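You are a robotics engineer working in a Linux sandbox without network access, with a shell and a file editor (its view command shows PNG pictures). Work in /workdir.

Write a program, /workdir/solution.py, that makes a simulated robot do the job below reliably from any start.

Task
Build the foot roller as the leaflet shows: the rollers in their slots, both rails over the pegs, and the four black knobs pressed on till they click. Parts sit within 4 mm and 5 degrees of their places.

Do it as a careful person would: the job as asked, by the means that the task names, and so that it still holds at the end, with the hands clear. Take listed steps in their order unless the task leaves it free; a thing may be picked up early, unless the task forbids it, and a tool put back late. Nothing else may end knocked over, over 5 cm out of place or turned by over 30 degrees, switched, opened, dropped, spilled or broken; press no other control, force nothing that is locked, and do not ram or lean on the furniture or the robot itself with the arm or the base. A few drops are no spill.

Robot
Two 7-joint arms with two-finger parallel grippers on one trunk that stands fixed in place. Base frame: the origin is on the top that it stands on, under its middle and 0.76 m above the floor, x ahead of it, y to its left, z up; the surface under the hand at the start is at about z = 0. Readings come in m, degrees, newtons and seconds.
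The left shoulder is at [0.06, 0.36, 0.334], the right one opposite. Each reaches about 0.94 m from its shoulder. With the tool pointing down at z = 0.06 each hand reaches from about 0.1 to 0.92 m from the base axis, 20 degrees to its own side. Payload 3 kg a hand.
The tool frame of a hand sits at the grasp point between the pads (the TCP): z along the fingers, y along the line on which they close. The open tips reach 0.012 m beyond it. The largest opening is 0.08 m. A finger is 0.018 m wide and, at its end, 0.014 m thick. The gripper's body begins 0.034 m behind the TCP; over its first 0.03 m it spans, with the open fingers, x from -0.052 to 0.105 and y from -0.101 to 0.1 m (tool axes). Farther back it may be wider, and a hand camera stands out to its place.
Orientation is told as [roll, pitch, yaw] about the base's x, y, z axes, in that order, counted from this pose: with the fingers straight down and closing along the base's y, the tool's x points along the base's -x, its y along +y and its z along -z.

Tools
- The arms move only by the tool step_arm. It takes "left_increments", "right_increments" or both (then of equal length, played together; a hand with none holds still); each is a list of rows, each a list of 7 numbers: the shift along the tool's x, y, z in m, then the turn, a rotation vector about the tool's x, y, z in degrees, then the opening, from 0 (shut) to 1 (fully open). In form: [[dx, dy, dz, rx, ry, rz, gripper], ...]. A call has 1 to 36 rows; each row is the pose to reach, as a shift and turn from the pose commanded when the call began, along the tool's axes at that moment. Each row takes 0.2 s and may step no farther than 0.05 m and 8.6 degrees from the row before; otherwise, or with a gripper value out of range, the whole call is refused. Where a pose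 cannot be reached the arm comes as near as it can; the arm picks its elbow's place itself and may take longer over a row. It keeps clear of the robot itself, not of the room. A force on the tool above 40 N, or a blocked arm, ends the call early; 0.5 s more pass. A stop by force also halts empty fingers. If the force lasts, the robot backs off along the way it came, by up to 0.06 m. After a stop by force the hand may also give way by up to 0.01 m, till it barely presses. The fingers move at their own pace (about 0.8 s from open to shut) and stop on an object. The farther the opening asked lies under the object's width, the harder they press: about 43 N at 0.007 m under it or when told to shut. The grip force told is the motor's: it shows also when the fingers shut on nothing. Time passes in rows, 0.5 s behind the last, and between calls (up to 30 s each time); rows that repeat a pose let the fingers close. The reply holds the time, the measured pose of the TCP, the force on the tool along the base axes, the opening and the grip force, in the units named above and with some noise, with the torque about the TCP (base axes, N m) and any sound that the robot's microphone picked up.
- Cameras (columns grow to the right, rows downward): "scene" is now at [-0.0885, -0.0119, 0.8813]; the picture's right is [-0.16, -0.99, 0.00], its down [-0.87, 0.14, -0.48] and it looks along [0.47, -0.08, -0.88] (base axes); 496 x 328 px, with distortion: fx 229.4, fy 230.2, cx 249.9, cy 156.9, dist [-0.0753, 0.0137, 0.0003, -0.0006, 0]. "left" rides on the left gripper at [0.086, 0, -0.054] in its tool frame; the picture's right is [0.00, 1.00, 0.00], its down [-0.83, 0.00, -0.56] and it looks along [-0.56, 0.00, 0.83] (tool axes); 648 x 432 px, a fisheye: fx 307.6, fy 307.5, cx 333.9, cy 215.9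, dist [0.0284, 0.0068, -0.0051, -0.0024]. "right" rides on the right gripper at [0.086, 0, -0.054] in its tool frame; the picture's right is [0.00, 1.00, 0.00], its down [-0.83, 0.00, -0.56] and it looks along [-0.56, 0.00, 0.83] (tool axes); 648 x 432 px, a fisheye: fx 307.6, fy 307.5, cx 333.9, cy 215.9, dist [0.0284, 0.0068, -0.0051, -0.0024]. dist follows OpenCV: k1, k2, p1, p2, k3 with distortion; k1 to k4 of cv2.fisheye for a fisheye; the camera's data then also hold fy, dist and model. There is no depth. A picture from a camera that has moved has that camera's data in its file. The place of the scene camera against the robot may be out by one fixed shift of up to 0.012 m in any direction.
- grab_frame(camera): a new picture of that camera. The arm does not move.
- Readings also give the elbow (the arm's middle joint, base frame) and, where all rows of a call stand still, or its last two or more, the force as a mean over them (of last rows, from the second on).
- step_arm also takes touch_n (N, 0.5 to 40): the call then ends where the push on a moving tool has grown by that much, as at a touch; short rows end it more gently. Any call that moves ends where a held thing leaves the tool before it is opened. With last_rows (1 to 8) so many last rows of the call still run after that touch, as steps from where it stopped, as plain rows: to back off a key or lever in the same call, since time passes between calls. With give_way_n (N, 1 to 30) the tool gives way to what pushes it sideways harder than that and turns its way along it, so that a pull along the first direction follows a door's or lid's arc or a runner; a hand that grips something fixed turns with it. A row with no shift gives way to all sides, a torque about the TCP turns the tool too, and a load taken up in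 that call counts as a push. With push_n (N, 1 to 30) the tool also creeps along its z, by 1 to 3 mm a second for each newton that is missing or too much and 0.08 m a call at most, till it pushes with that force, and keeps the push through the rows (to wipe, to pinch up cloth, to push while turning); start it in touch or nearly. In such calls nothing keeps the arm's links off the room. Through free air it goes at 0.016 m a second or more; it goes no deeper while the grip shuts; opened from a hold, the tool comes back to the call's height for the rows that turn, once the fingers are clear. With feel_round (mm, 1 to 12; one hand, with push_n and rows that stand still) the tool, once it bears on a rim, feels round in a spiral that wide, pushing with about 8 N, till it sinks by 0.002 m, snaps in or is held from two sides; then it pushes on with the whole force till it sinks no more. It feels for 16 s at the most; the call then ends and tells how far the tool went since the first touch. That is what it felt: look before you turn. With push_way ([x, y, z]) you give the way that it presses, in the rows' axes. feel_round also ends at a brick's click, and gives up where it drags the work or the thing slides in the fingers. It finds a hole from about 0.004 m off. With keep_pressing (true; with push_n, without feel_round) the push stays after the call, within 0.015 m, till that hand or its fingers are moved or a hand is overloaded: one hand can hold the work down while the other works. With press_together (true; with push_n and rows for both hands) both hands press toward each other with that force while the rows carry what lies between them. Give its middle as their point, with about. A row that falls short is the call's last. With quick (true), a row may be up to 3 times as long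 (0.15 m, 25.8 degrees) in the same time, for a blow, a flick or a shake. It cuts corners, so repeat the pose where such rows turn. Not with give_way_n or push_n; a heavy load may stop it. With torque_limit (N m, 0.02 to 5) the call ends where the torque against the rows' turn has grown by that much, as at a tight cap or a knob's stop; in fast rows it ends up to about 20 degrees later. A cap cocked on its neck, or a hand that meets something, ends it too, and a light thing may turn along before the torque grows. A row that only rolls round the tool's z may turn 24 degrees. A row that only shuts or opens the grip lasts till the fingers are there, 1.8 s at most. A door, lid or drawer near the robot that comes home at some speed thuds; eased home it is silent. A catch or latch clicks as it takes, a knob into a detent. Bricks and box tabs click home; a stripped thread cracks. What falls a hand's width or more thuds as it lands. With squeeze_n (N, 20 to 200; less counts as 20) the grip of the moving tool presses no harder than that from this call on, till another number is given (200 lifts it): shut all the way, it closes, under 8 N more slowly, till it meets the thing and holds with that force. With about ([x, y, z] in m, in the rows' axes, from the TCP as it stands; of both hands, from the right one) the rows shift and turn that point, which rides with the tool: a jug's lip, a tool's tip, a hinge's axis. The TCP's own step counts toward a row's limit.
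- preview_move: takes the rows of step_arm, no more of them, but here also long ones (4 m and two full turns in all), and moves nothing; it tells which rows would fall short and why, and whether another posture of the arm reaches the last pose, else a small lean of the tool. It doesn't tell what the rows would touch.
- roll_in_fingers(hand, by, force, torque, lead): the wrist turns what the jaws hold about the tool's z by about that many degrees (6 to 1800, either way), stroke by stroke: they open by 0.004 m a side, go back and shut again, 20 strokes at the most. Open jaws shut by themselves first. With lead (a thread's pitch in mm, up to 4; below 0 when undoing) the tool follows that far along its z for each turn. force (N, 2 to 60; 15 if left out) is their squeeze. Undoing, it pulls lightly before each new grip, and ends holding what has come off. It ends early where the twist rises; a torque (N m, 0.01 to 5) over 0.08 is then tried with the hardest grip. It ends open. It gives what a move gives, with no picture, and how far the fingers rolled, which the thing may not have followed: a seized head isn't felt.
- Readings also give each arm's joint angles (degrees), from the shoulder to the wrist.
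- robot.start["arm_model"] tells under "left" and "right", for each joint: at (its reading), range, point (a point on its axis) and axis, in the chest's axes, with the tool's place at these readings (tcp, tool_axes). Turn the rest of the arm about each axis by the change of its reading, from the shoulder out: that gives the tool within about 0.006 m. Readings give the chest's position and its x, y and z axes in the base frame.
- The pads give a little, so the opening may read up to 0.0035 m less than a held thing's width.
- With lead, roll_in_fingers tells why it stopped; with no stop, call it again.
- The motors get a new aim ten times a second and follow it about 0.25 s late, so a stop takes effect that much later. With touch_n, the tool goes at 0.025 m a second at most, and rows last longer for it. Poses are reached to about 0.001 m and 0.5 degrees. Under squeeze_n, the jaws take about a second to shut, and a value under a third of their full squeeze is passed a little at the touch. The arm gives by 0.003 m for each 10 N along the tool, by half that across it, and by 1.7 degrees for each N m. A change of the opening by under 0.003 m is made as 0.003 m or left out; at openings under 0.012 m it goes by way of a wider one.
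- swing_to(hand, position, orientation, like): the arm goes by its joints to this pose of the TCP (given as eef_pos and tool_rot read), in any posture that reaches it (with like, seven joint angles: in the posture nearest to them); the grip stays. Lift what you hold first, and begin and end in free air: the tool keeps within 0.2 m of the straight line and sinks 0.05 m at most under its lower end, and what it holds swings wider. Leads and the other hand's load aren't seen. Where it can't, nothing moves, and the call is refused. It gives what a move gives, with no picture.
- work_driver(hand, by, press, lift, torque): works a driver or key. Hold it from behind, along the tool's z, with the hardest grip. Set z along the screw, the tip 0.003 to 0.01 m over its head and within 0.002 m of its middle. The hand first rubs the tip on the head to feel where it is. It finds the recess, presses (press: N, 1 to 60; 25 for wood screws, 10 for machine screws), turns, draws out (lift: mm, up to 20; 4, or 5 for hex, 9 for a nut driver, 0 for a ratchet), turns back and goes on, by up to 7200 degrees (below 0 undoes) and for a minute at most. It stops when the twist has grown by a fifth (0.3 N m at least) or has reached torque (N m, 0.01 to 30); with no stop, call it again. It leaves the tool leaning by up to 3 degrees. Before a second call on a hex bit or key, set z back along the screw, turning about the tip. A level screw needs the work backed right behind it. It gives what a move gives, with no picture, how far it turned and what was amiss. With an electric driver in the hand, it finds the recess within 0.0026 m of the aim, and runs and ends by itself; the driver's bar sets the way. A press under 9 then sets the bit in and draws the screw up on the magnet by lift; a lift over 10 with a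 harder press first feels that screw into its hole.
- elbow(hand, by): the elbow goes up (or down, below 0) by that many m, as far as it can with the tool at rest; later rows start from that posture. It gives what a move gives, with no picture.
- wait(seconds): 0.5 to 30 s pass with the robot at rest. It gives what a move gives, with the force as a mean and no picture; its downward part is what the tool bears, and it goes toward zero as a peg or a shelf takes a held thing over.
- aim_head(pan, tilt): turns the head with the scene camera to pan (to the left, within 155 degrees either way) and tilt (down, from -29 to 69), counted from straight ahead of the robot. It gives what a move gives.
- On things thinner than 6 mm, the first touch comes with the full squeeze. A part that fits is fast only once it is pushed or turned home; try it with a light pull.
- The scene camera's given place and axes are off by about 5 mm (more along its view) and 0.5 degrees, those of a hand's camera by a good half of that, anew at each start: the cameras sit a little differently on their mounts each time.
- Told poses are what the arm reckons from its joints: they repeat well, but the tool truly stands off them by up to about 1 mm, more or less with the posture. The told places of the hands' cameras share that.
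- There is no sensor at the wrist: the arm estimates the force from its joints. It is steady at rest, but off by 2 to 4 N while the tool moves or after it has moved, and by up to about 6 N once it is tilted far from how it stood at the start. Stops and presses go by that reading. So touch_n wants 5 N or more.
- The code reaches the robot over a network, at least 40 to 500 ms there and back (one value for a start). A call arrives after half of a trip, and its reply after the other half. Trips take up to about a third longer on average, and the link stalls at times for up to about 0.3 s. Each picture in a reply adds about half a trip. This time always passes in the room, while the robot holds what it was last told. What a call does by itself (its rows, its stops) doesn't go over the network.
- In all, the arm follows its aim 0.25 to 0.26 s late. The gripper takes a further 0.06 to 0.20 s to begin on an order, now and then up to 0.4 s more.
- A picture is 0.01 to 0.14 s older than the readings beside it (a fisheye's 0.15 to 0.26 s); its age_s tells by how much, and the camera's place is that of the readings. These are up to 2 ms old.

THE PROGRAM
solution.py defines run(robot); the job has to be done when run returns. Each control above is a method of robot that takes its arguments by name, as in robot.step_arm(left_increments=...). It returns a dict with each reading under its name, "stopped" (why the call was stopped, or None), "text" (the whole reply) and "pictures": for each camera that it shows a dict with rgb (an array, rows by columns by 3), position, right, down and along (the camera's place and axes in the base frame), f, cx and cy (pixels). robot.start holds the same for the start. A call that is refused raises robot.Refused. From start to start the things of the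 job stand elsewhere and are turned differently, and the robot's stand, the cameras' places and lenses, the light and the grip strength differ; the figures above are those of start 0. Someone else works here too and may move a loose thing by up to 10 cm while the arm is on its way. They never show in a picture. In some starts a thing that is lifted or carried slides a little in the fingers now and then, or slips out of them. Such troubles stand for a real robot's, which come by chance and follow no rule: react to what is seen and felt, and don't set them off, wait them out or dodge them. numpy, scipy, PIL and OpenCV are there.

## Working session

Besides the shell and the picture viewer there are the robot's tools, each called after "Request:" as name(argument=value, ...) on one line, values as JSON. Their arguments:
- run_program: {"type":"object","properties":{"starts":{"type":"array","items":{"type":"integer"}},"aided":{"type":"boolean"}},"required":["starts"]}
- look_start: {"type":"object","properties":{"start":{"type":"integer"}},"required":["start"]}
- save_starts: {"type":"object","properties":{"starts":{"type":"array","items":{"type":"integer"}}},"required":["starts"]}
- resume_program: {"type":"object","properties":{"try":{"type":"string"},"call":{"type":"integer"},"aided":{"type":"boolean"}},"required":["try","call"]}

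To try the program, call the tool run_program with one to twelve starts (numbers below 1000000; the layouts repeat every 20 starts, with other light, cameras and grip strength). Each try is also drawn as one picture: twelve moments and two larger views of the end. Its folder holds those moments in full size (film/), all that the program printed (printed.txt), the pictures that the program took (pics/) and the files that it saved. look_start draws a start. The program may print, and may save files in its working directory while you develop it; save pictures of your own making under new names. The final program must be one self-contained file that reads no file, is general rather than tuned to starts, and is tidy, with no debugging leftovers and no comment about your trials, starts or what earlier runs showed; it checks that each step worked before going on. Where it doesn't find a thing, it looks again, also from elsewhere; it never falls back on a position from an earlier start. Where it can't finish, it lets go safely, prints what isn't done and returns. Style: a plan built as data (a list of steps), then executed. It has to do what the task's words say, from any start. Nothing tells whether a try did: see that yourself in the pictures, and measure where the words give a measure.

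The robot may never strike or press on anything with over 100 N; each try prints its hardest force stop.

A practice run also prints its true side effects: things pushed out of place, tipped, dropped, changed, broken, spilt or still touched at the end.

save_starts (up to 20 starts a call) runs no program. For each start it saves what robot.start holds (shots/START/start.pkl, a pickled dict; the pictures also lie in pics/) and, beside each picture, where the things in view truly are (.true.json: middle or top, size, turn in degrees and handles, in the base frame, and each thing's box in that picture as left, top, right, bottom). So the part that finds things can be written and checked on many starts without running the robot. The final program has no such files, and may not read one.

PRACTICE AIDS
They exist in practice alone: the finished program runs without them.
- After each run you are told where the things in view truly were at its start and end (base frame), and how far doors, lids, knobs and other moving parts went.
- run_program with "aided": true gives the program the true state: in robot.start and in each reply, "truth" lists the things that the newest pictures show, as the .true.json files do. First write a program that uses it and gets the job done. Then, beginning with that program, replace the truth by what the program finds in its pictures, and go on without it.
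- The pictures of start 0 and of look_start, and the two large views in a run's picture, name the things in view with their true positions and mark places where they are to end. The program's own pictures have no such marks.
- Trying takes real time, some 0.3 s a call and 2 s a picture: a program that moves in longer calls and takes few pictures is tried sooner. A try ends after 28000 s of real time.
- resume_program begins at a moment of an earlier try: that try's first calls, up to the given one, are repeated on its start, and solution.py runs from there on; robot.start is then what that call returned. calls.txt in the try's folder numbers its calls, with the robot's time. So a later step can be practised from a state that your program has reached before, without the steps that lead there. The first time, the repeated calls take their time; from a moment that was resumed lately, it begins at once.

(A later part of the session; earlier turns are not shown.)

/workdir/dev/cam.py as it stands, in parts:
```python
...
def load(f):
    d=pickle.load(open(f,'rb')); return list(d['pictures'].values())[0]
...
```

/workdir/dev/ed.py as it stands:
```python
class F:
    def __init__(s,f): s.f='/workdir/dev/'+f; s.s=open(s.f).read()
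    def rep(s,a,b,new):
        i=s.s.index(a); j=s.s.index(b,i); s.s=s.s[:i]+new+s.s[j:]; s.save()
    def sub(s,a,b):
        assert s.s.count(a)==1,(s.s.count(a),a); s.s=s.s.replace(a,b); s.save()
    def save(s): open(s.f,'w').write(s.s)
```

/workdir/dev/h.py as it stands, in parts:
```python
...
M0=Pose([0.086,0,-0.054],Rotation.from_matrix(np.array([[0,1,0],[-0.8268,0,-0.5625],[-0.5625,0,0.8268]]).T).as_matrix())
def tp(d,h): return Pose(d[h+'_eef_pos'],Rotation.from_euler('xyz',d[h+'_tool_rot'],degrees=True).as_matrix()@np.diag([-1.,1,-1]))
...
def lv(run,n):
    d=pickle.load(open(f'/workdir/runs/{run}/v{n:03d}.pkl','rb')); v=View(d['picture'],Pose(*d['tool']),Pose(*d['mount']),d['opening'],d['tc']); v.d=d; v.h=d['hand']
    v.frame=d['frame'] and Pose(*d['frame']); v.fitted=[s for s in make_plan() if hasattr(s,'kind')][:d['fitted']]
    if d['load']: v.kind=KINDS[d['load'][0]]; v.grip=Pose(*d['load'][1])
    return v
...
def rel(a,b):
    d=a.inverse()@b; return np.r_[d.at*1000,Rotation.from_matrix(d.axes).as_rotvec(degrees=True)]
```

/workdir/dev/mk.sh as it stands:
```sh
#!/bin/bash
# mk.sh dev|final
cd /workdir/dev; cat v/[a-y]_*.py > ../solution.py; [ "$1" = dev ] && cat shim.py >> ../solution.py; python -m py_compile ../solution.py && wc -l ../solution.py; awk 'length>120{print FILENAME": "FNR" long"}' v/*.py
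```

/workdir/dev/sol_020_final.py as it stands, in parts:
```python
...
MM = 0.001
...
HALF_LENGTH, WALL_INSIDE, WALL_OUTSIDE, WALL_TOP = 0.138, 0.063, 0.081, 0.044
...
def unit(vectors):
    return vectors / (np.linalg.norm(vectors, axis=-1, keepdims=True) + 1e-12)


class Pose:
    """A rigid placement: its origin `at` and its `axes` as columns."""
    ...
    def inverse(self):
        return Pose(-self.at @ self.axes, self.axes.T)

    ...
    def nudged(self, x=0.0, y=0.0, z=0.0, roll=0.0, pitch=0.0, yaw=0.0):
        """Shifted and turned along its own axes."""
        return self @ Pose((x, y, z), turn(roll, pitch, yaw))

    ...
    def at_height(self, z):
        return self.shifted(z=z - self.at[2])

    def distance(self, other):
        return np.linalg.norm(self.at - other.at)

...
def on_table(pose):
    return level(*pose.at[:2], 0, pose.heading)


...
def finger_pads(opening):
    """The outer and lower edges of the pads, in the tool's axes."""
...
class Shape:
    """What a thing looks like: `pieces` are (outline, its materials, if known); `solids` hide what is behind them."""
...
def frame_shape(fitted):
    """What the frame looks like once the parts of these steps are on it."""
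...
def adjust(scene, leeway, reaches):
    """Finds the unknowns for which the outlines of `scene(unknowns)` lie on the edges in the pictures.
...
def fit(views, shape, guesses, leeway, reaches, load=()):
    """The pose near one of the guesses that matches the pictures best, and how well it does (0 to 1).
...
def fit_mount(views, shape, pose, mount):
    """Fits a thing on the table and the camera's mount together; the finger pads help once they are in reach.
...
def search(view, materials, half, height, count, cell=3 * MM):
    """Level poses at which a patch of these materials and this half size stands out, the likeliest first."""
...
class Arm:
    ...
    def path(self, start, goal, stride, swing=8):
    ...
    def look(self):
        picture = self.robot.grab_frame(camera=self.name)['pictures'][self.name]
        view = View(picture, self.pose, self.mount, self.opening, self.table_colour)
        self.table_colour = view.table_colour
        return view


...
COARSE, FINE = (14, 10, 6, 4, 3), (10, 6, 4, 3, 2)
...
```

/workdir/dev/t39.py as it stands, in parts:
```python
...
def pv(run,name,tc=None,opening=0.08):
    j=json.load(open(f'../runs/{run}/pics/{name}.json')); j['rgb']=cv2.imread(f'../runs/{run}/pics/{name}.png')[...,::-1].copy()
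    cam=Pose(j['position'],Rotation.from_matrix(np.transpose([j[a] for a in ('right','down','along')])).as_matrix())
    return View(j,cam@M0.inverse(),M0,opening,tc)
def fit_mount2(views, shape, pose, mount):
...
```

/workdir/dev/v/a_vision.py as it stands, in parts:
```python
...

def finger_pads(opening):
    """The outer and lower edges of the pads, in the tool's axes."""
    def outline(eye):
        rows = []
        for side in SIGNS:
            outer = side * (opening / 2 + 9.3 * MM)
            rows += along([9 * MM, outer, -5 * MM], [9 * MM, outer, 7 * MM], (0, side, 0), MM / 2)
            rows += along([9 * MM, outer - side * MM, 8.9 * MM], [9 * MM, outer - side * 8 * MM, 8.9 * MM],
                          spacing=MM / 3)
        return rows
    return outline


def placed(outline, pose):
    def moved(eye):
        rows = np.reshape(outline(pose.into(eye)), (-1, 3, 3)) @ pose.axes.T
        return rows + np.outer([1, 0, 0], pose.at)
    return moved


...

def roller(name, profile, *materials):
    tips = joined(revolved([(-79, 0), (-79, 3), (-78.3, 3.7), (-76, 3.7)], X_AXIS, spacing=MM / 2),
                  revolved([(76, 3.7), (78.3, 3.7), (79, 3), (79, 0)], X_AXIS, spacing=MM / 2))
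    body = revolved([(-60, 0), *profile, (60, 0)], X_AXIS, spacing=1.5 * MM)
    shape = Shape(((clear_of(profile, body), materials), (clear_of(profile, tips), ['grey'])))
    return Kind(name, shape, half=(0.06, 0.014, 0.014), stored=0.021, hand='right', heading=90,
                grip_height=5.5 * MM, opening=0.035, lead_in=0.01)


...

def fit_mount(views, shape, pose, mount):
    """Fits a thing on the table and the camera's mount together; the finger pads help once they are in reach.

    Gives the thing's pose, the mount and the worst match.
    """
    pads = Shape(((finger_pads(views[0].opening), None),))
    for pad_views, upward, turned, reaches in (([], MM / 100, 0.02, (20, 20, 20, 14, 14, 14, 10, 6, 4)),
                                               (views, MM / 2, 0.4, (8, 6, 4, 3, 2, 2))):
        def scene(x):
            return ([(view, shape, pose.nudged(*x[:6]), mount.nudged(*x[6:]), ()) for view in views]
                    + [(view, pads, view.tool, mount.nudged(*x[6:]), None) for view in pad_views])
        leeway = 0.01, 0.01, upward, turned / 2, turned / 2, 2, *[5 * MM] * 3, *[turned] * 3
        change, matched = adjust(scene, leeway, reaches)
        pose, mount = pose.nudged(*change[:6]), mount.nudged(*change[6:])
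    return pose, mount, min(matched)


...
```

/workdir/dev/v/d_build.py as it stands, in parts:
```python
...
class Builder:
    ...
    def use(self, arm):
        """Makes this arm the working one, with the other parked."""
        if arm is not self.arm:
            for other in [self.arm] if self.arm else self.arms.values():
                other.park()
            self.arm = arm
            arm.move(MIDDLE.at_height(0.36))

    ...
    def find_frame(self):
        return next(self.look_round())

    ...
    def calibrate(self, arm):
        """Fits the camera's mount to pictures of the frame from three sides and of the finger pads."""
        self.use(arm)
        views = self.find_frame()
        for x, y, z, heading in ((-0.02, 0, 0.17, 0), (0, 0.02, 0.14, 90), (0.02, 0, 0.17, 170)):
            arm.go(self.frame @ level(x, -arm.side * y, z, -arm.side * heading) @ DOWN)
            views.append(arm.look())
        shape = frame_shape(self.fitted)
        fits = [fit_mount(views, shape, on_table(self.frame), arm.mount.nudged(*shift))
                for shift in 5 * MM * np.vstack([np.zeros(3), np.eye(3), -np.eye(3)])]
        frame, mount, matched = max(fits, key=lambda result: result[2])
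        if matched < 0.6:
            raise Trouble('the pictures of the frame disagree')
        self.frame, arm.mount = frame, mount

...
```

```bash
cd /workdir/dev; cat > t40.py <<'E'
__name__='x'
exec(open('t39.py').read())
# collect calibration groups and their best mounts
out=[]
runs=sorted(os.path.basename(r) for r in glob.glob('../runs/019*')+glob.glob('../runs/020*'))
runs=runs[int(sys.argv[1])::2]
shape=frame_shape([])
for run in runs:
  for hand in ('left','right'):
    names=sorted(os.path.basename(f)[:-5] for f in glob.glob(f'../runs/{run}/pics/*_{hand}.json'))[1:6]
    v0=pv(run,names[0]); views=[v0]+[pv(run,n,v0.table_colour) for n in names[1:]]
    if abs(views[3].tool.at[2]-0.14)>0.01: print(run,hand,'skip'); continue
    spots=search(views[0],{'wood','shaded wood'},(HALF_LENGTH,WALL_OUTSIDE),0.03,2)
    fr,q=fit(views[:2],shape,[s.at_height(0).nudged(x) for s in spots for x in (0,-0.018,0.018)],(0.015,0.015,2*MM,0.2,0.2,3),COARSE)
    R=[fit_mount(views,shape,on_table(fr),M0.nudged(*shift)) for shift in 5*MM*np.vstack([np.zeros(3),np.eye(3),-np.eye(3)])]
    p,m,q=max(R,key=lambda r:r[2])
    print(run,hand[0],rel(M0,m),'%.2f'%q,'good',sum(r[1].distance(m)<0.0006 for r in R),'others',[(round(r[1].distance(m)*1000,1),round(r[2],2)) for r in R if r[1].distance(m)>=0.0006 and r[2]>0.4],flush=True)
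    out.append((run,hand,names,(p.at,p.axes),(m.at,m.axes),q))
pickle.dump(out,open(f'cal{sys.argv[1]}.pkl','wb'))
E
export OMP_NUM_THREADS=1; (python t40.py 0 > o1 2>&1 & python t40.py 1 > o2 2>&1; wait); sort o1 o2 | sed 's/np.float64//g; s/_start/ /' | cut -c1-170
```

```text
019 120 l [ 0.4 -1.6 -5.8 -0.3 -0.1 -0.1] 0.82 good 7 others []
019 120 r [-1.9  2.2 -4.5  0.1  0.2 -0.2] 0.84 good 7 others []
019 121 l [-1.3 -0.  -5.6 -0.1  0.2  0.1] 0.81 good 7 others []
019 121 r [-0.9  1.  -2.1 -0.1 -0.2  0.1] 0.83 good 7 others []
019 122 l [ 1.   2.9 -3.4 -0.3 -0.   0.1] 0.81 good 7 others []
019 122 r [ 0.1  2.9  0.3  0.1 -0.  -0.1] 0.75 good 7 others []
019 123 l [-1.3  0.8 -0.1 -0.2  0.2 -0. ] 0.81 good 7 others []
019 123 r [-1.2 -1.5  0.9 -0.1  0.1  0.2] 0.67 good 7 others []
019 124 l [ 0.8  2.9 -0.1 -0.2  0.2 -0.1] 0.89 good 7 others []
019 124 r [ 0.8  0.9  3.6 -0.1  0.7  0.1] 0.90 good 7 others []
019 125 l [ 3.   0.5 -1.2 -0.2 -0.1 -0.1] 0.84 good 7 others []
019 125 r [-1.6  3.  -0.4 -0.4  0.1  0.2] 0.84 good 7 others []
019 126 l [-1.7  1.6  7.9 -0.2  0.3 -0.3] 0.79 good 5 others []
019 126 r [ 3.7  0.2 -1.2 -0.2  0.3  0.3] 0.78 good 7 others []
019 127 l [ 0.3 -0.6 -5.1 -0.2  0.1  0. ] 0.83 good 7 others []
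019 127 r [-2.1  0.8  2.7 -0.5  0.2  0.2] 0.82 good 7 others []
019 128 l [-0.  -3.4 -7.2 -0.  -0.  -0.3] 0.76 good 7 others []
019 128 r [2.8 1.2 2.1 0.1 0.1 0. ] 0.77 good 7 others []
019 129 l [-1.4  0.8 -0.7 -0.2  0.2  0.2] 0.76 good 7 others []
019 129 r [ 0.9  0.8  0.1  0.  -0.   0.2] 0.83 good 7 others []
019 130 l [-0.  -1.4  2.5 -0.1  0.2 -0.4] 0.82 good 7 others []
019 130 r [-3.6  1.4 -2.6 -0.1  1.  -0.2] 0.82 good 7 others []
019 131 l [-1.4 -0.5 -3.7  0.2  0.3  0.4] 0.85 good 7 others []
019 131 r [ 3.5  0.7  0.2 -0.3  0.1  0.2] 0.82 good 7 others []
020 132 l [ 0.2 -1.8 -1.3 -0.2  0.2 -0.3] 0.84 good 7 others []
020 132 r [ 0.7  0.5 -3.   0.   0.2 -0.2] 0.78 good 7 others []
020 133 l [-1.   1.1 -0.8 -0.2  0.3 -0.1] 0.84 good 7 others []
020 133 r [-0.2  3.3 -1.7 -0.   0.1  0.1] 0.86 good 7 others []
020 134 l [-0.1  0.4 -2.1 -0.3 -0.  -0.2] 0.78 good 7 others []
020 134 r [ 0.8 -0.7 -3.3 -0.2  0.4  0.2] 0.84 good 7 others []
020 135 l [-2.5 -2.2 -4.6 -0.4  0.2 -0.2] 0.80 good 7 others []
020 135 r [ 1.   1.9 -4.3 -0.4  0.1 -0.2] 0.80 good 7 others []
020 136 l [ 2.3 -1.2 -4.2 -0.2  0.3 -0.1] 0.80 good 7 others []
020 136 r [ 2.7  3.4  1.  -0.3  0.2  0.1] 0.86 good 7 others []
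020 137 l [-1.8  3.5  3.2  0.2 -0.1 -0.1] 0.85 good 7 others []
020 137 r [-2.2  0.4 -0.7  0.1  0.2 -0. ] 0.84 good 7 others []
020 138 l [ 2.8 -1.6 -8.8  0.3  0.   0. ] 0.84 good 7 others []
020 138 r [-2.4  0.8  3.  -0.1  0.1  0.1] 0.80 good 7 others []
020 139 l [ 2.7 -0.4 -1.7 -0.2  0.3  0. ] 0.86 good 7 others []
020 139 r [ 5.5 -0.4  4.5 -0.4  0.5 -0.1] 0.82 good 2 others []
020 140 l [-2.  -2.5  1.3  0.2  0.2 -0.3] 0.86 good 7 others []
020 140 r [ 0.3 -2.  -0.4 -0.   0.1 -0.1] 0.86 good 7 others []
020 141 l [-1.5  1.1  1.2  0.   0.1 -0. ] 0.85 good 7 others []
020 141 r [ 2.2  3.4 -2.3 -0.3  0.  -0.2] 0.88 good 7 others []
020 142 l [ 0.9 -0.9 -5.9 -0.   0.2 -0.1] 0.84 good 7 others []
020 142 r [-0.5  0.7  1.3 -0.  -0.1  0.1] 0.85 good 7 others []
020 143 l [ 0.4 -2.3 -4.4 -0.3  0.2 -0.4] 0.85 good 7 others []
020 143 r [-2.9 -0.1  4.8 -0.3  0.2  0.1] 0.85 good 7 others []
```

```bash
cd /workdir/dev; head -20 ../runs/019_start123/log.txt | cut -c1-200; cat > t41.py <<'E'
__name__='x'
exec(open('t39.py').read())
run='019_start123'
for first in (6,11):
    views=[lv(run,n) for n in range(first,first+5)]
    fr=views[2].frame; shape=frame_shape([])
    print('mount0',rel(M0,views[0].mount),'opening',[v.opening for v in views])
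    for shift in 5*MM*np.vstack([np.zeros(3),np.eye(3)])[:2]:
        p,m,q=fit_mount2(views,shape,on_table(fr),views[0].mount.nudged(*shift))
        print('  ',p.at*1000,'%.1f'%p.heading,rel(M0,m),(q*100).round())
E
OMP_NUM_THREADS=1 python t41.py
```

```text
STEP calibrating the left camera t 0.0
   t12 l  at [329.  -59.2 358.8] off [-1.   0.8 -1.2] F [-0.5, -0.1, 1.3] op 80.0  
   v2 spot_frame frame q0.92 at [320.9 -47.1  -1.9] h-1.9 d [-2.  -1.2 -1.9] [ 0.  -0.1  0.9] err [-2.1  0.9 -1.9] 0.1
STEP calibrating the right camera t 23.7
   v7 spot_frame frame q0.92 at [323.8 -49.    1.6] h-1.7 d [-2.2 -0.1  1.6] [ 0.  -0.1  1.1] err [ 0.8 -1.   1.6] 0.3
calibrating the right camera: the pictures of the frame disagree
STEP calibrating the right camera t 57.5
   v12 spot_frame frame q0.92 at [323.6 -49.    2. ] h-1.7 d [-2.4 -0.2  2. ] [-0.  -0.1  1.1] err [ 0.6 -1.   2. ] 0.3
STEP the beaded roller at -22, +0 mm on the frame t 83.8
   v17 spot_frame frame q0.92 at [323.8 -47.5   0. ] h-1.7 d [-2.1 -1.6  0. ] [ 0.  -0.1  1.1] err [0.8 0.5 0. ] 0.3
   v17 spot_parts beaded roller q0.95 at [263.3 187.1  13.2] h-78.5 d [-1.4  3.7 -7.8] [0.  1.3 0. ] err [ 2.3  6.1 -7.8] 0.5
   v17 spot_parts beaded roller q0.93 at [405.2 214.5  13.7] h-78.1 d [-1.6  4.7 -7.3] [-0.   1.5  0.4] err [ 5.2  6.5 -7.3] 0.9
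   v17 spot_parts beaded roller q0.23 at [ 690.9 -127.3   11.8] h41.6 d [ 16.6 -11.3  -9.2] [-0.   0.1 -0.2] err [ 290.9 -335.3   -9.2] -59.4
   v17 spot_parts beaded roller q0.20 at [ 662.4 -217.9   23. ] h85.4 d [ 8.5 -2.2  2. ] [-0.   0.2  3.5] err [ 262.4 -425.9    2. ] -15.6
   v17 spot_parts beaded roller q0.37 at [ 605.8 -198.3   44.9] h-94.7 d [-15.7 -14.2  23.9] [-0.  -0.  -4.7] err [ 205.8 -406.3   23.9] -15.7
   grip right h101 lean 0 seat h90 shift 0 [-16.9, -62.1, 58.9, 142.4, 49.7, 85.1, 14.4]
   t106 r  at [265.1 186.8 134. ] off [ 1.7 -0.2 -1. ] F [-0.4, 1.6, 0.2] op 35.2  
   v18 sharpen beaded roller q0.85 at [261.1 182.1  18.4] h100.7 d [-4.3  3.2  5.3] [-0.  -0.4 -0.8] err [ 0.1  1.1 -2.6] -0.3
   v19 sharpen beaded roller q0.82 at [261.  181.4  21. ] h100.8 d [-0.6  0.2  2.5] [-0.   1.4  0.1] err [ 0.   0.4 -0. ] -0.2
   t116 r  at [261.5 181.2  26.8] off [0. 0. 0.] F [0.1, 0.0, 0.9] op 26.8  
mount0 [-2.1  0.3 -0.6 -0.  -0.   0.1] opening [0.08, 0.08, 0.08, 0.08, 0.08]
   [322.9 -47.7   0.2] -1.7 [-1.4 -1.4  0.7 -0.   0.1  0.1] [ 87.  85.  51.  89.  90. 100. 100. 100.  89. 100.]
   [322.9 -47.7   0.2] -1.7 [-1.4 -1.4  0.7 -0.   0.1  0.1] [ 87.  85.  51.  89.  90. 100. 100. 100.  89. 100.]
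mount0 [-2.1  0.3 -0.6 -0.  -0.   0.1] opening [0.08, 0.08, 0.08, 0.08, 0.08]
   [323.2 -47.9   0.2] -1.6 [-1.3 -1.4  0.8 -0.1  0.   0.1] [ 83.  85.  91.  84.  89. 100. 100. 100.  93. 100.]
   [323.2 -47.9   0.2] -1.6 [-1.3 -1.4  0.8 -0.1  0.   0.1] [ 83.  85.  91.  84.  89. 100. 100. 100.  93. 100.]
```

```bash
cd /workdir/dev; cat > t42.py <<'E'
exec(open('h.py').read())
def cam(j): return Pose(j['position'],Rotation.from_matrix(np.transpose([j[a] for a in ('right','down','along')])).as_matrix())
for s in range(0,20,3):
    d=pickle.load(open(f'../shots/{s}/start.pkl','rb'))
    print(s,*[rel(M0,tp(d,h).inverse()@cam(d['pictures'][h])) for h in ('left','right')])
for run in sorted(glob.glob('../runs/019*')):
    run=os.path.basename(run); o=[]
    for n in (1,3,6,8):
        v=lv(run,n); o.append(rel(M0,v.tool.inverse()@cam(v.lens))[:3])
        if n in (1,6): o.append(rel(M0,v.mount)[:3])
    print(run,*o)
E
OMP_NUM_THREADS=1 python t42.py
```

```text
0 [-0.1  0.6  0.5  0.   0.1 -0.1] [ 2.4  0.3 -0.9  0.   0.1 -0.1]
3 [-0.5  0.1  0.3  0.   0.  -0. ] [ 0.7  1.6  0.3 -0.1  0.   0.1]
6 [-0.2 -0.4 -0.  -0.1  0.  -0. ] [-1.4  1.3  0.2 -0.1  0.1  0. ]
9 [ 0.3 -0.7 -0.   0.1  0.  -0. ] [-1.2 -1.  -1.6  0.1 -0.1 -0. ]
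12 [-0.7 -0.4  0.1  0.1  0.   0.1] [-0.1  2.   0.4  0.  -0.   0. ]
15 [-0.7 -0.   0.4  0.   0.   0.1] [ 1.8  1.4 -0.3  0.  -0.   0.2]
18 [ 0.   0.1  0.4 -0.   0.   0. ] [ 1.5  1.2 -0.2 -0.1  0.1  0. ]
019_start120 [0.2 0.6 0.5] [0.  0.6 0.3] [0.2 0.4 0.6] [ 2.3  0.6 -0.7] [ 1.9 -0.1 -1.1] [ 2.4  0.2 -1.2]
019_start121 [-0.  -0.6 -0.4] [-0.3 -0.7 -0.5] [ 0.1 -1.  -0.4] [-1.5  0.4 -0.4] [-1.6  0.6 -0.2] [-1.7  0.6 -0.4]
019_start122 [-0.8  0.1  0.4] [-0.8 -0.   0.4] [-0.6 -0.   0.4] [1.4 2.  0. ] [1.5 1.9 0.1] [1.2 1.7 0.5]
019_start123 [-0.1 -0.6 -0.2] [-0.2 -1.  -0.1] [-0.2 -0.8 -0.2] [-1.7  0.5 -0.6] [-2.1  0.3 -0.6] [-1.6  0.4 -0.3]
019_start124 [ 0.5 -0.3 -0.1] [ 0.7 -0.2 -0.3] [ 0.6 -0.4 -0.2] [-0.7 -1.2 -1.5] [-0.8 -1.3 -2. ] [-0.5 -1.3 -2. ]
019_start125 [-0.6 -0.2 -0.2] [-0.2 -0.2 -0.3] [-0.6 -0.4  0. ] [-0.3  1.1  0.1] [-0.2  1.3  0.2] [-0.4  1.3  0.5]
019_start126 [0.5 0.5 0.2] [ 0.4 -0.1  0.2] [ 1.  -0.1  0.2] [ 1.3 -0.7 -1.4] [ 1.3 -0.9 -1.5] [ 1.7 -0.8 -1.8]
019_start127 [-0.6  0.5  0.2] [-0.4  0.1  0.2] [-0.3  0.4  0.7] [ 1.7  1.2 -0.2] [ 2.1  1.1 -0.2] [ 1.6  1.3 -0.1]
019_start128 [-0.2 -0.1  0. ] [ 0.4 -0.2  0.2] [ 0.6 -0.2  0.5] [ 1.1 -0.8 -1.6] [ 1.  -1.3 -1.8] [ 1.1 -1.3 -1.5]
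019_start129 [-0.1 -0.6 -0.4] [-0.1 -0.6 -0.3] [-0.2 -1.  -0.3] [-1.9  1.1 -0.4] [-1.9  1.1 -0.4] [-1.7  1.5  0.5]
019_start130 [ 0.6  0.1 -0.2] [ 0.3 -0.2  0.1] [0.7 0.2 0.2] [ 1.  -1.  -1.1] [ 0.8 -0.6 -1.3] [ 0.7 -1.3 -1.2]
019_start131 [ 0.6 -0.4 -0.2] [ 0.3 -0.4 -0.4] [ 0.6 -0.5 -0.1] [-0.5 -0.8 -1.6] [-0.7 -1.  -1.3] [-0.6 -1.1 -1.4]
```

```bash
cd /workdir/dev; cat > t42.py <<'E'
exec(open('h.py').read())
def cam(j): return Pose(j['position'],Rotation.from_matrix(np.transpose([j[a] for a in ('right','down','along')])).as_matrix())
for run in sorted(glob.glob('../runs/019*'))[:5]:
    run=os.path.basename(run); o=[]
    for n in (6,8,9,10,13,16,30):
        v=lv(run,n); o.append((cam(v.lens).at-(v.tool@M0).at)*1000)
    print(run[-3:],*o)
E
OMP_NUM_THREADS=1 python t42.py
```

```text
120 [0.1 2.3 0.9] [-0.3  2.4  1.1] [-0.8  2.1  1. ] [-0.1  2.4  1.1] [-0.4  1.6  0.8] [-0.1  1.9  1. ] [-0.4  2.1  0.7]
121 [ 0.1 -1.5  0.6] [ 0.3 -1.7  0.7] [ 0.5 -1.6  0.6] [ 0.6 -1.9  0.6] [ 0.5 -2.   0.7] [ 0.4 -1.9  0.8] [ 0.7 -1.8  1. ]
122 [1.7 1.4 1.1] [1.5 1.4 0.6] [1.5 1.  1.2] [2.2 1.4 0.9] [1.9 1.2 0.9] [1.9 1.2 0.7] [1.9 0.9 0.8]
123 [ 0.1 -1.7  0.8] [ 0.1 -1.6  0.5] [ 0.3 -2.2  0.9] [ 0.3 -2.   0.9] [-0.  -1.9  0.5] [ 0.1 -1.9  1. ] [ 0.2 -2.   0.8]
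124 [-1.8 -0.7  0.6] [-2.2 -0.6  1. ] [-1.6 -0.5  1. ] [-1.8 -0.6  0.6] [-2.1 -1.2  0.6] [-1.9 -0.9  0.8] [-2.  -0.6  1. ]
```

```bash
cd /workdir/dev; cat > t43.py <<'E'
__name__='x'
exec(open('t39.py').read())
part=int(sys.argv[1]); data=pickle.load(open(f'cal{part}.pkl','rb')); rng=np.random.default_rng(part)
shape=frame_shape([])
def staged(views,pose,mount,stages):
    pads = Shape(((finger_pads(views[0].opening), None),))
    for count,with_pads,upward,turned,reaches in stages:
        def scene(x):
            return ([(view, shape, pose.nudged(*x[:6]), mount.nudged(*x[6:]), ()) for view in views[:count]]
                    + [(view, pads, view.tool, mount.nudged(*x[6:]), None) for view in views*with_pads])
        leeway = 0.01, 0.01, upward, turned / 2, turned / 2, 2, *[5 * MM] * 3, *[turned] * 3
        change, matched = adjust(scene, leeway, reaches)
        pose, mount = pose.nudged(*change[:6]), mount.nudged(*change[6:])
    return pose, mount, min(matched)
LAST=(5,1,MM/2,0.4,(8,6,4,3,2,2))
B=[(3,0,MM/100,0.02,(14,10,6)),(4,0,MM/100,0.02,(20,20,14,14,10,6)),(5,0,MM/100,0.02,(14,10,6,4)),LAST]
def padsfirst(views,mount):
    pads = Shape(((finger_pads(views[0].opening), ['black']),))
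    ch,q=adjust(lambda x:[(v,pads,v.tool,mount.nudged(*x),None) for v in views[:2]],[5*MM]*3,(30,30,20,14,8,4))
    return mount.nudged(*ch),min(q)
def survey(views,m):
    for v in views: v.mount=m
    spots=search(views[0],{'wood','shaded wood'},(HALF_LENGTH,WALL_OUTSIDE),0.03,1)
    return on_table(fit(views[:2],shape,[s.at_height(0).nudged(x) for s in spots for x in (0,-0.018,0.018)],(0.015,0.015,2*MM,0.2,0.2,3),COARSE)[0])
tot=Counter()
for run,hand,names,p,m,q in data:
    v0=pv(run,names[0]); views=[v0]+[pv(run,n,v0.table_colour) for n in names[1:]]; m=Pose(*m)
    for k in range(2):
        e=unit(rng.normal(size=3)*[1,1,1.3])*rng.uniform(7,11)*MM; m0=m.nudged(*e,*rng.normal(size=3)*0.3)
        fr=survey(views,m0); res={}
        res['A']=fit_mount(views,shape,fr,m0)
        res['B']=staged(views,fr,m0,B)
        m1,q1=padsfirst(views,m0)
        res['P']=fit_mount(views,shape,survey(views,m1),m1)
        ok={k:r[1].distance(m)<0.0008 for k,r in res.items()}; tot.update(k for k in ok if ok[k]); tot['n']+=1
        print(run[-3:],hand[0],e*1000,'pads',rel(m,m1)[:3],'%.2f'%q1,''.join(k if ok[k] else '-' for k in ok),flush=True)
print(tot)
E
export OMP_NUM_THREADS=1; (python t43.py 0 > o1 2>&1 & python t43.py 1 > o2 2>&1; wait); head -24 o1; tail -1 o1; tail -1 o2
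```

```text
120 l [ 1.  -1.1  6.9] pads [ 0.2 -0.2  0.2] 1.00 ABP
120 l [ 4.8 -3.6 -8.3] pads [1.3 0.1 0.1] 1.00 A-P
120 r [-7.1 -4.2 -4. ] pads [-0.6  0.2 -0.1] 1.00 ABP
120 r [ 8.1 -4.   2.7] pads [ 0.2  0.  -0.1] 1.00 ABP
122 l [-2.8  1.3 -8. ] pads [-0.3 -0.1 -0. ] 1.00 ABP
122 l [ 5.  -9.2 -2.4] pads [ 1.1  0.8 -0.3] 1.00 ABP
122 r [8.9 5.2 2.3] pads [2.7 2.  6.4] 0.52 ABP
122 r [ 6.6  1.8 -7.9] pads [ 0.8  0.3 -0.2] 1.00 ABP
124 l [ 1.8  2.9 -6.4] pads [ 1.2 -0.2 -0. ] 1.00 ABP
124 l [-5.7  3.8 -3.8] pads [-1.   0.6 -0.4] 1.00 ABP
124 r [0.4 5.  9.6] pads [ 0.5  0.8 -0.3] 1.00 ABP
124 r [3.1 0.2 8.6] pads [-0.2 -0.3  0.1] 1.00 ABP
126 l [-7.9  3.9  4.6] pads [-0.9 -0.4  0.1] 1.00 ABP
126 l [ 6.3 -1.7 -3.8] pads [-0.2  0.4 -0.3] 1.00 -BP
126 r [-7.  -7.3  3.4] pads [ 0.9 -0.   0. ] 1.00 ABP
126 r [-7.2 -4.   4.6] pads [ 0.4  0.2 -0.1] 1.00 ABP
128 l [-0.6  1.6  7.1] pads [-0.2  0.7 -0.4] 1.00 A-P
128 l [5.2 3.5 4.9] pads [-0.2 -0.8  0.2] 1.00 ABP
128 r [-9.   1.6 -4.7] pads [-0.  -0.5  0.2] 1.00 -BP
128 r [ 5.9 -0.1  6.1] pads [ 1.7  0.6 -0.1] 1.00 A-P
130 l [3.4 4.2 4.8] pads [-0.4  0.1 -0.1] 1.00 ABP
130 l [-0.6 -4.8  8.3] pads [ 0.3  0.  -0.1] 1.00 ABP
130 r [-0.1 -8.2  2.2] pads [ 1.6 -0.6  0.1] 0.98 A-P
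130 r [-4.6 -8.1 -4.7] pads [-0.5  0.  -0.1] 0.97 ABP
Counter({'n': 48, 'P': 47, 'A': 43, 'B': 39})
Counter({'P': 48, 'n': 48, 'A': 40, 'B': 34})
```

```bash
cd /workdir/dev; python - <<'E'
exec(open('ed.py').read())
f=F('v/a_vision.py')
f.sub('''                          spacing=MM / 3)
        return rows
    return outline
''','''                          spacing=MM / 3)
        return rows
    return Shape(((outline, ['black']),))
''')
f.sub('''def fit_mount(views, shape, pose, mount):''','''def rough_mount(view):
    """The camera's mount as the open fingers' pads show it; it stays as it is if they are not made out."""
    pads = finger_pads(view.opening)
    shift, (matched,) = adjust(lambda x: [(view, pads, view.tool, view.mount.nudged(*x), None)],
                               [5 * MM] * 3, (30, 30, 20, 14, 8, 4))
    return view.mount.nudged(*shift) if matched > 0.8 else view.mount


def fit_mount(views, shape, pose, mount):''')
f.sub("pads = Shape(((finger_pads(views[0].opening), None),))","pads = finger_pads(views[0].opening)")
# move finger_pads behind the Shape class
i=f.s.index('def finger_pads'); j=f.s.index('def placed'); body=f.s[i:j]; f.s=f.s[:i]+f.s[j:]
f.sub('def roller(name',body+'def roller(name')
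g=F('v/d_build.py')
g.sub('''        self.use(arm)
        views = self.find_frame()
''','''        self.use(arm)
        arm.mount = rough_mount(arm.look())
        views = self.find_frame()
''')
E
cat > t44.py <<'E'
__name__='x'
exec(open('t39.py').read())
part=int(sys.argv[1]); data=pickle.load(open(f'cal{part}.pkl','rb')); rng=np.random.default_rng(part+5)
shape=frame_shape([])
def survey(views,m):
    for v in views: v.mount=m
    spots=search(views[0],{'wood','shaded wood'},(HALF_LENGTH,WALL_OUTSIDE),0.03,1)
    return on_table(fit(views[:2],shape,[s.at_height(0).nudged(x) for s in spots for x in (0,-0.018,0.018)],(0.015,0.015,2*MM,0.2,0.2,3),COARSE)[0])
for run,hand,names,p,m,q in data:
    v0=pv(run,names[0]); views=[v0]+[pv(run,n,v0.table_colour) for n in names[1:]]; m=Pose(*m)
    e=unit(rng.normal(size=3)*[1,1,1.3])*rng.uniform(6,11)*MM; m0=m.nudged(*e,*rng.normal(size=3)*0.3)
    views[1].mount=m0; m1=rough_mount(views[1])
    p2,m2,q2=fit_mount(views,shape,survey(views,m1),m1)
    print('%.1f %.1f %.2f %.2f'%(m1.distance(m)*1000,m2.distance(m)*1000,q2,q),run[-3:],hand[0],flush=True)
E
export OMP_NUM_THREADS=1; (python t44.py 0 > o1 2>&1 & python t44.py 1 > o2 2>&1; wait); cat o1 o2 | sort -n | paste - - - 
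```

```text
0.2 0.0 0.74 0.89 124 l	0.2 0.0 0.81 0.84 125 l	0.2 0.0 0.85 0.85 142 r
0.2 0.1 0.83 0.84 132 l	0.3 0.0 0.76 0.76 129 l	0.3 0.0 0.76 0.85 141 l
0.3 0.0 0.78 0.78 132 r	0.3 0.0 0.78 0.78 134 l	0.3 0.0 0.81 0.81 122 l
0.3 0.0 0.86 0.86 136 r	0.4 0.0 0.66 0.67 123 r	0.4 0.0 0.77 0.77 128 r
0.4 0.0 0.80 0.80 135 l	0.4 0.0 0.83 0.86 139 l	0.4 0.0 0.84 0.84 137 r
0.4 0.0 0.85 0.85 131 l	0.4 0.1 0.80 0.85 143 l	0.5 0.0 0.77 0.78 126 r
0.5 0.0 0.83 0.82 127 r	0.5 0.0 0.83 0.83 121 r	0.5 0.0 0.84 0.84 125 r
0.5 0.0 0.84 0.84 138 l	0.5 0.0 0.86 0.85 143 r	0.6 0.0 0.82 0.82 130 l
0.6 0.0 0.84 0.84 142 l	0.7 0.0 0.77 0.80 136 l	0.7 0.0 0.77 0.82 120 l
0.7 0.0 0.78 0.90 124 r	0.7 0.0 0.80 0.80 138 r	0.7 0.0 0.85 0.85 137 l
0.7 0.1 0.81 0.82 130 r	0.8 0.0 0.62 0.86 133 r	0.8 0.0 0.81 0.81 121 l
0.8 0.0 0.83 0.84 133 l	0.8 0.1 0.77 0.76 128 l	0.9 0.0 0.63 0.86 140 r
0.9 0.0 0.75 0.75 122 r	0.9 0.0 0.84 0.84 134 r	1.0 0.0 0.80 0.79 126 l
1.0 0.0 0.81 0.82 131 r	1.0 0.0 0.81 0.82 139 r	1.1 0.0 0.83 0.83 127 l
1.2 0.0 0.80 0.81 123 l	1.2 0.0 0.82 0.83 129 r	1.3 0.0 0.84 0.84 120 r
1.4 0.0 0.80 0.80 135 r	1.4 0.0 0.82 0.88 141 r	1.4 0.0 0.86 0.86 140 l
```

```bash
cd /workdir/dev; python - <<'E'
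exec(open('ed.py').read())
f=F('v/a_vision.py')
f.sub("    return pose, mount, min(matched)\n","    return pose, mount, min(*matched[:len(views)], np.mean(matched[len(views):]))\n")
E
sed -n '/^def rough_mount/,/^def search/p' v/a_vision.py
export OMP_NUM_THREADS=1; (python t44.py 0 > o1 2>&1 & python t44.py 1 > o2 2>&1; wait); cat o1 o2 | sort -k3 -n | head -6; cat o1 o2 | sort -k2 -n | tail -2;  ./mk.sh final
```

```text
def rough_mount(view):
    """The camera's mount as the open fingers' pads show it; it stays as it is if they are not made out."""
    pads = finger_pads(view.opening)
    shift, (matched,) = adjust(lambda x: [(view, pads, view.tool, view.mount.nudged(*x), None)],
                               [5 * MM] * 3, (30, 30, 20, 14, 8, 4))
    return view.mount.nudged(*shift) if matched > 0.8 else view.mount


def fit_mount(views, shape, pose, mount):
    """Fits a thing on the table and the camera's mount together; the finger pads help once they are in reach.

    Gives the thing's pose, the mount and the worst match.
    """
    pads = finger_pads(views[0].opening)
    for pad_views, upward, turned, reaches in (([], MM / 100, 0.02, (20, 20, 20, 14, 14, 14, 10, 6, 4)),
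                                               (views, MM / 2, 0.4, (8, 6, 4, 3, 2, 2))):
        def scene(x):
            return ([(view, shape, pose.nudged(*x[:6]), mount.nudged(*x[6:]), ()) for view in views]
                    + [(view, pads, view.tool, mount.nudged(*x[6:]), None) for view in pad_views])
        leeway = 0.01, 0.01, upward, turned / 2, turned / 2, 2, *[5 * MM] * 3, *[turned] * 3
        change, matched = adjust(scene, leeway, reaches)
        pose, mount = pose.nudged(*change[:6]), mount.nudged(*change[6:])
    return pose, mount, min(*matched[:len(views)], np.mean(matched[len(views):]))


def search(view, materials, half, height, count, cell=3 * MM):
0.4 0.0 0.66 0.67 123 r
0.9 0.0 0.75 0.75 122 r
0.3 0.0 0.76 0.76 129 l
0.3 0.0 0.78 0.78 132 r
0.3 0.0 0.78 0.78 134 l
0.8 0.1 0.78 0.76 128 l
0.7 0.1 0.81 0.82 130 r
0.8 0.1 0.78 0.76 128 l
1050 ../solution.py
```

```bash
cd /workdir/runs; grep -l "left the tool\|slipped" */printed.txt | grep -v "^018" | while read f; do echo $f; grep -h "left the tool\|slipped" $f | cut -c1-150; done; for r in $(grep -l "left the tool" 01[0-79]*/log.txt); do echo $r; grep -B7 -A1 "left the tool" $r | cut -c1-190 | head -9; done
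```

```text
012_start67/printed.txt
the rail at +0, +72 mm on the frame: the left hand did not get to its goal: stopped in row 7 (left hand): the held thing left the tool; the commanded 
016_start60/printed.txt
the rail at +0, +72 mm on the frame: the left hand did not get to its goal: stopped in row 4 (left hand): the held thing left the tool; the commanded 
020_start138/printed.txt
the rail at +0, +72 mm on the frame: the left hand did not get to its goal: stopped in row 4 (left hand): the held thing left the tool; the commanded 
020_start143/printed.txt
the rail at +0, +72 mm on the frame: the left hand did not get to its goal: stopped in row 4 (left hand): the held thing left the tool; the commanded 
012_start67/log.txt
   v48 is_seated rail q0.98 at [ 271.4 -118.5   49.8] h2.4 d [2.1 0.  0.1] [-0.  -0.2 -0. ] err [2.4 0.5 0.8] 0.4
STEP the rail at +0, +72 mm on the frame t 323.0
   grip left h-1 lean 0 seat h-0 [13.8, 22.9, 51.0, 132.0, -30.4, 36.7, 90.1]
   v49 sharpen rail q1.00 at [ 299.2 -199.5   21.2] h-0.9 d [ 0.5 -0.6  0.2] [ 0.  -0.2  0.3] err [ 0.2 -0.5  0.2] 0.1
   v50 sharpen rail q0.95 at [ 299.2 -199.2   21.2] h-1.0 d [-0.1  0.3  0. ] [ 0.  -0.2 -0. ] err [ 0.2 -0.2  0.2] 0.0
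   t332 l {'touch_n': 10} at [ 298.6 -198.8   28.6] off [-0.6  0.4 -0.1] F [0.9, -0.5, -0.4] op 34.1  
   t334 l  at [ 298.7 -198.8   28.7] off [0.1 0.  0.1] F [0.8, -0.3, 0.2] op 17.1  
   t336 l  at [ 298.8 -198.7  134.9] off [ 0.1  0.1 -0.1] F [0.8, 1.0, -1.9] op 0.0 stopped in row 7 (left hand): the held thing left the tool;  
the rail at +0, +72 mm on the frame: the left hand did not get to its goal: stopped in row 7 (left hand): the held thing left the tool; the commanded pose is now the measured one
016_start60/log.txt
   v48 is_seated rail q1.00 at [ 315.2 -105.3   48.7] h-4.3 d [-0.   0.2  0. ] [0. 0. 0.] err [-1.8  0.7 -0.3] -0.3
STEP the rail at +0, +72 mm on the frame t 283.2
   grip left h-3 lean 0 seat h-0 [-58.0, -31.6, 119.7, 128.5, 42.1, 43.1, 28.0]
   v49 sharpen rail q1.00 at [ 336.1 -196.8   20.3] h-2.9 d [-2.6  1.4  0. ] [0.  0.3 0.1] err [-1.9  0.2 -0.7] 0.1
   v50 sharpen rail q0.99 at [ 336.5 -196.9   20.3] h-2.9 d [ 0.4 -0.   0. ] [-0.   0.1 -0. ] err [-1.5  0.1 -0.7] 0.1
   t291 l {'touch_n': 10} at [ 337.1 -196.8   27.8] off [ 0.5  0.1 -0. ] F [1.4, 2.1, 1.9] op 34.1  
   t292 l  at [ 337.1 -196.8   27.6] off [ 0.   0.  -0.2] F [1.4, 2.2, 1.9] op 17.2  
   t294 l  at [ 336.8 -197.    88.5] off [ -0.3  -0.2 -46.5] F [0.8, 1.1, 0.8] op 0.0 stopped in row 4 (left hand): the held thing left the tool;  
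the rail at +0, +72 mm on the frame: the left hand did not get to its goal: stopped in row 4 (left hand): the held thing left the tool; the commanded pose is now the measured one
```

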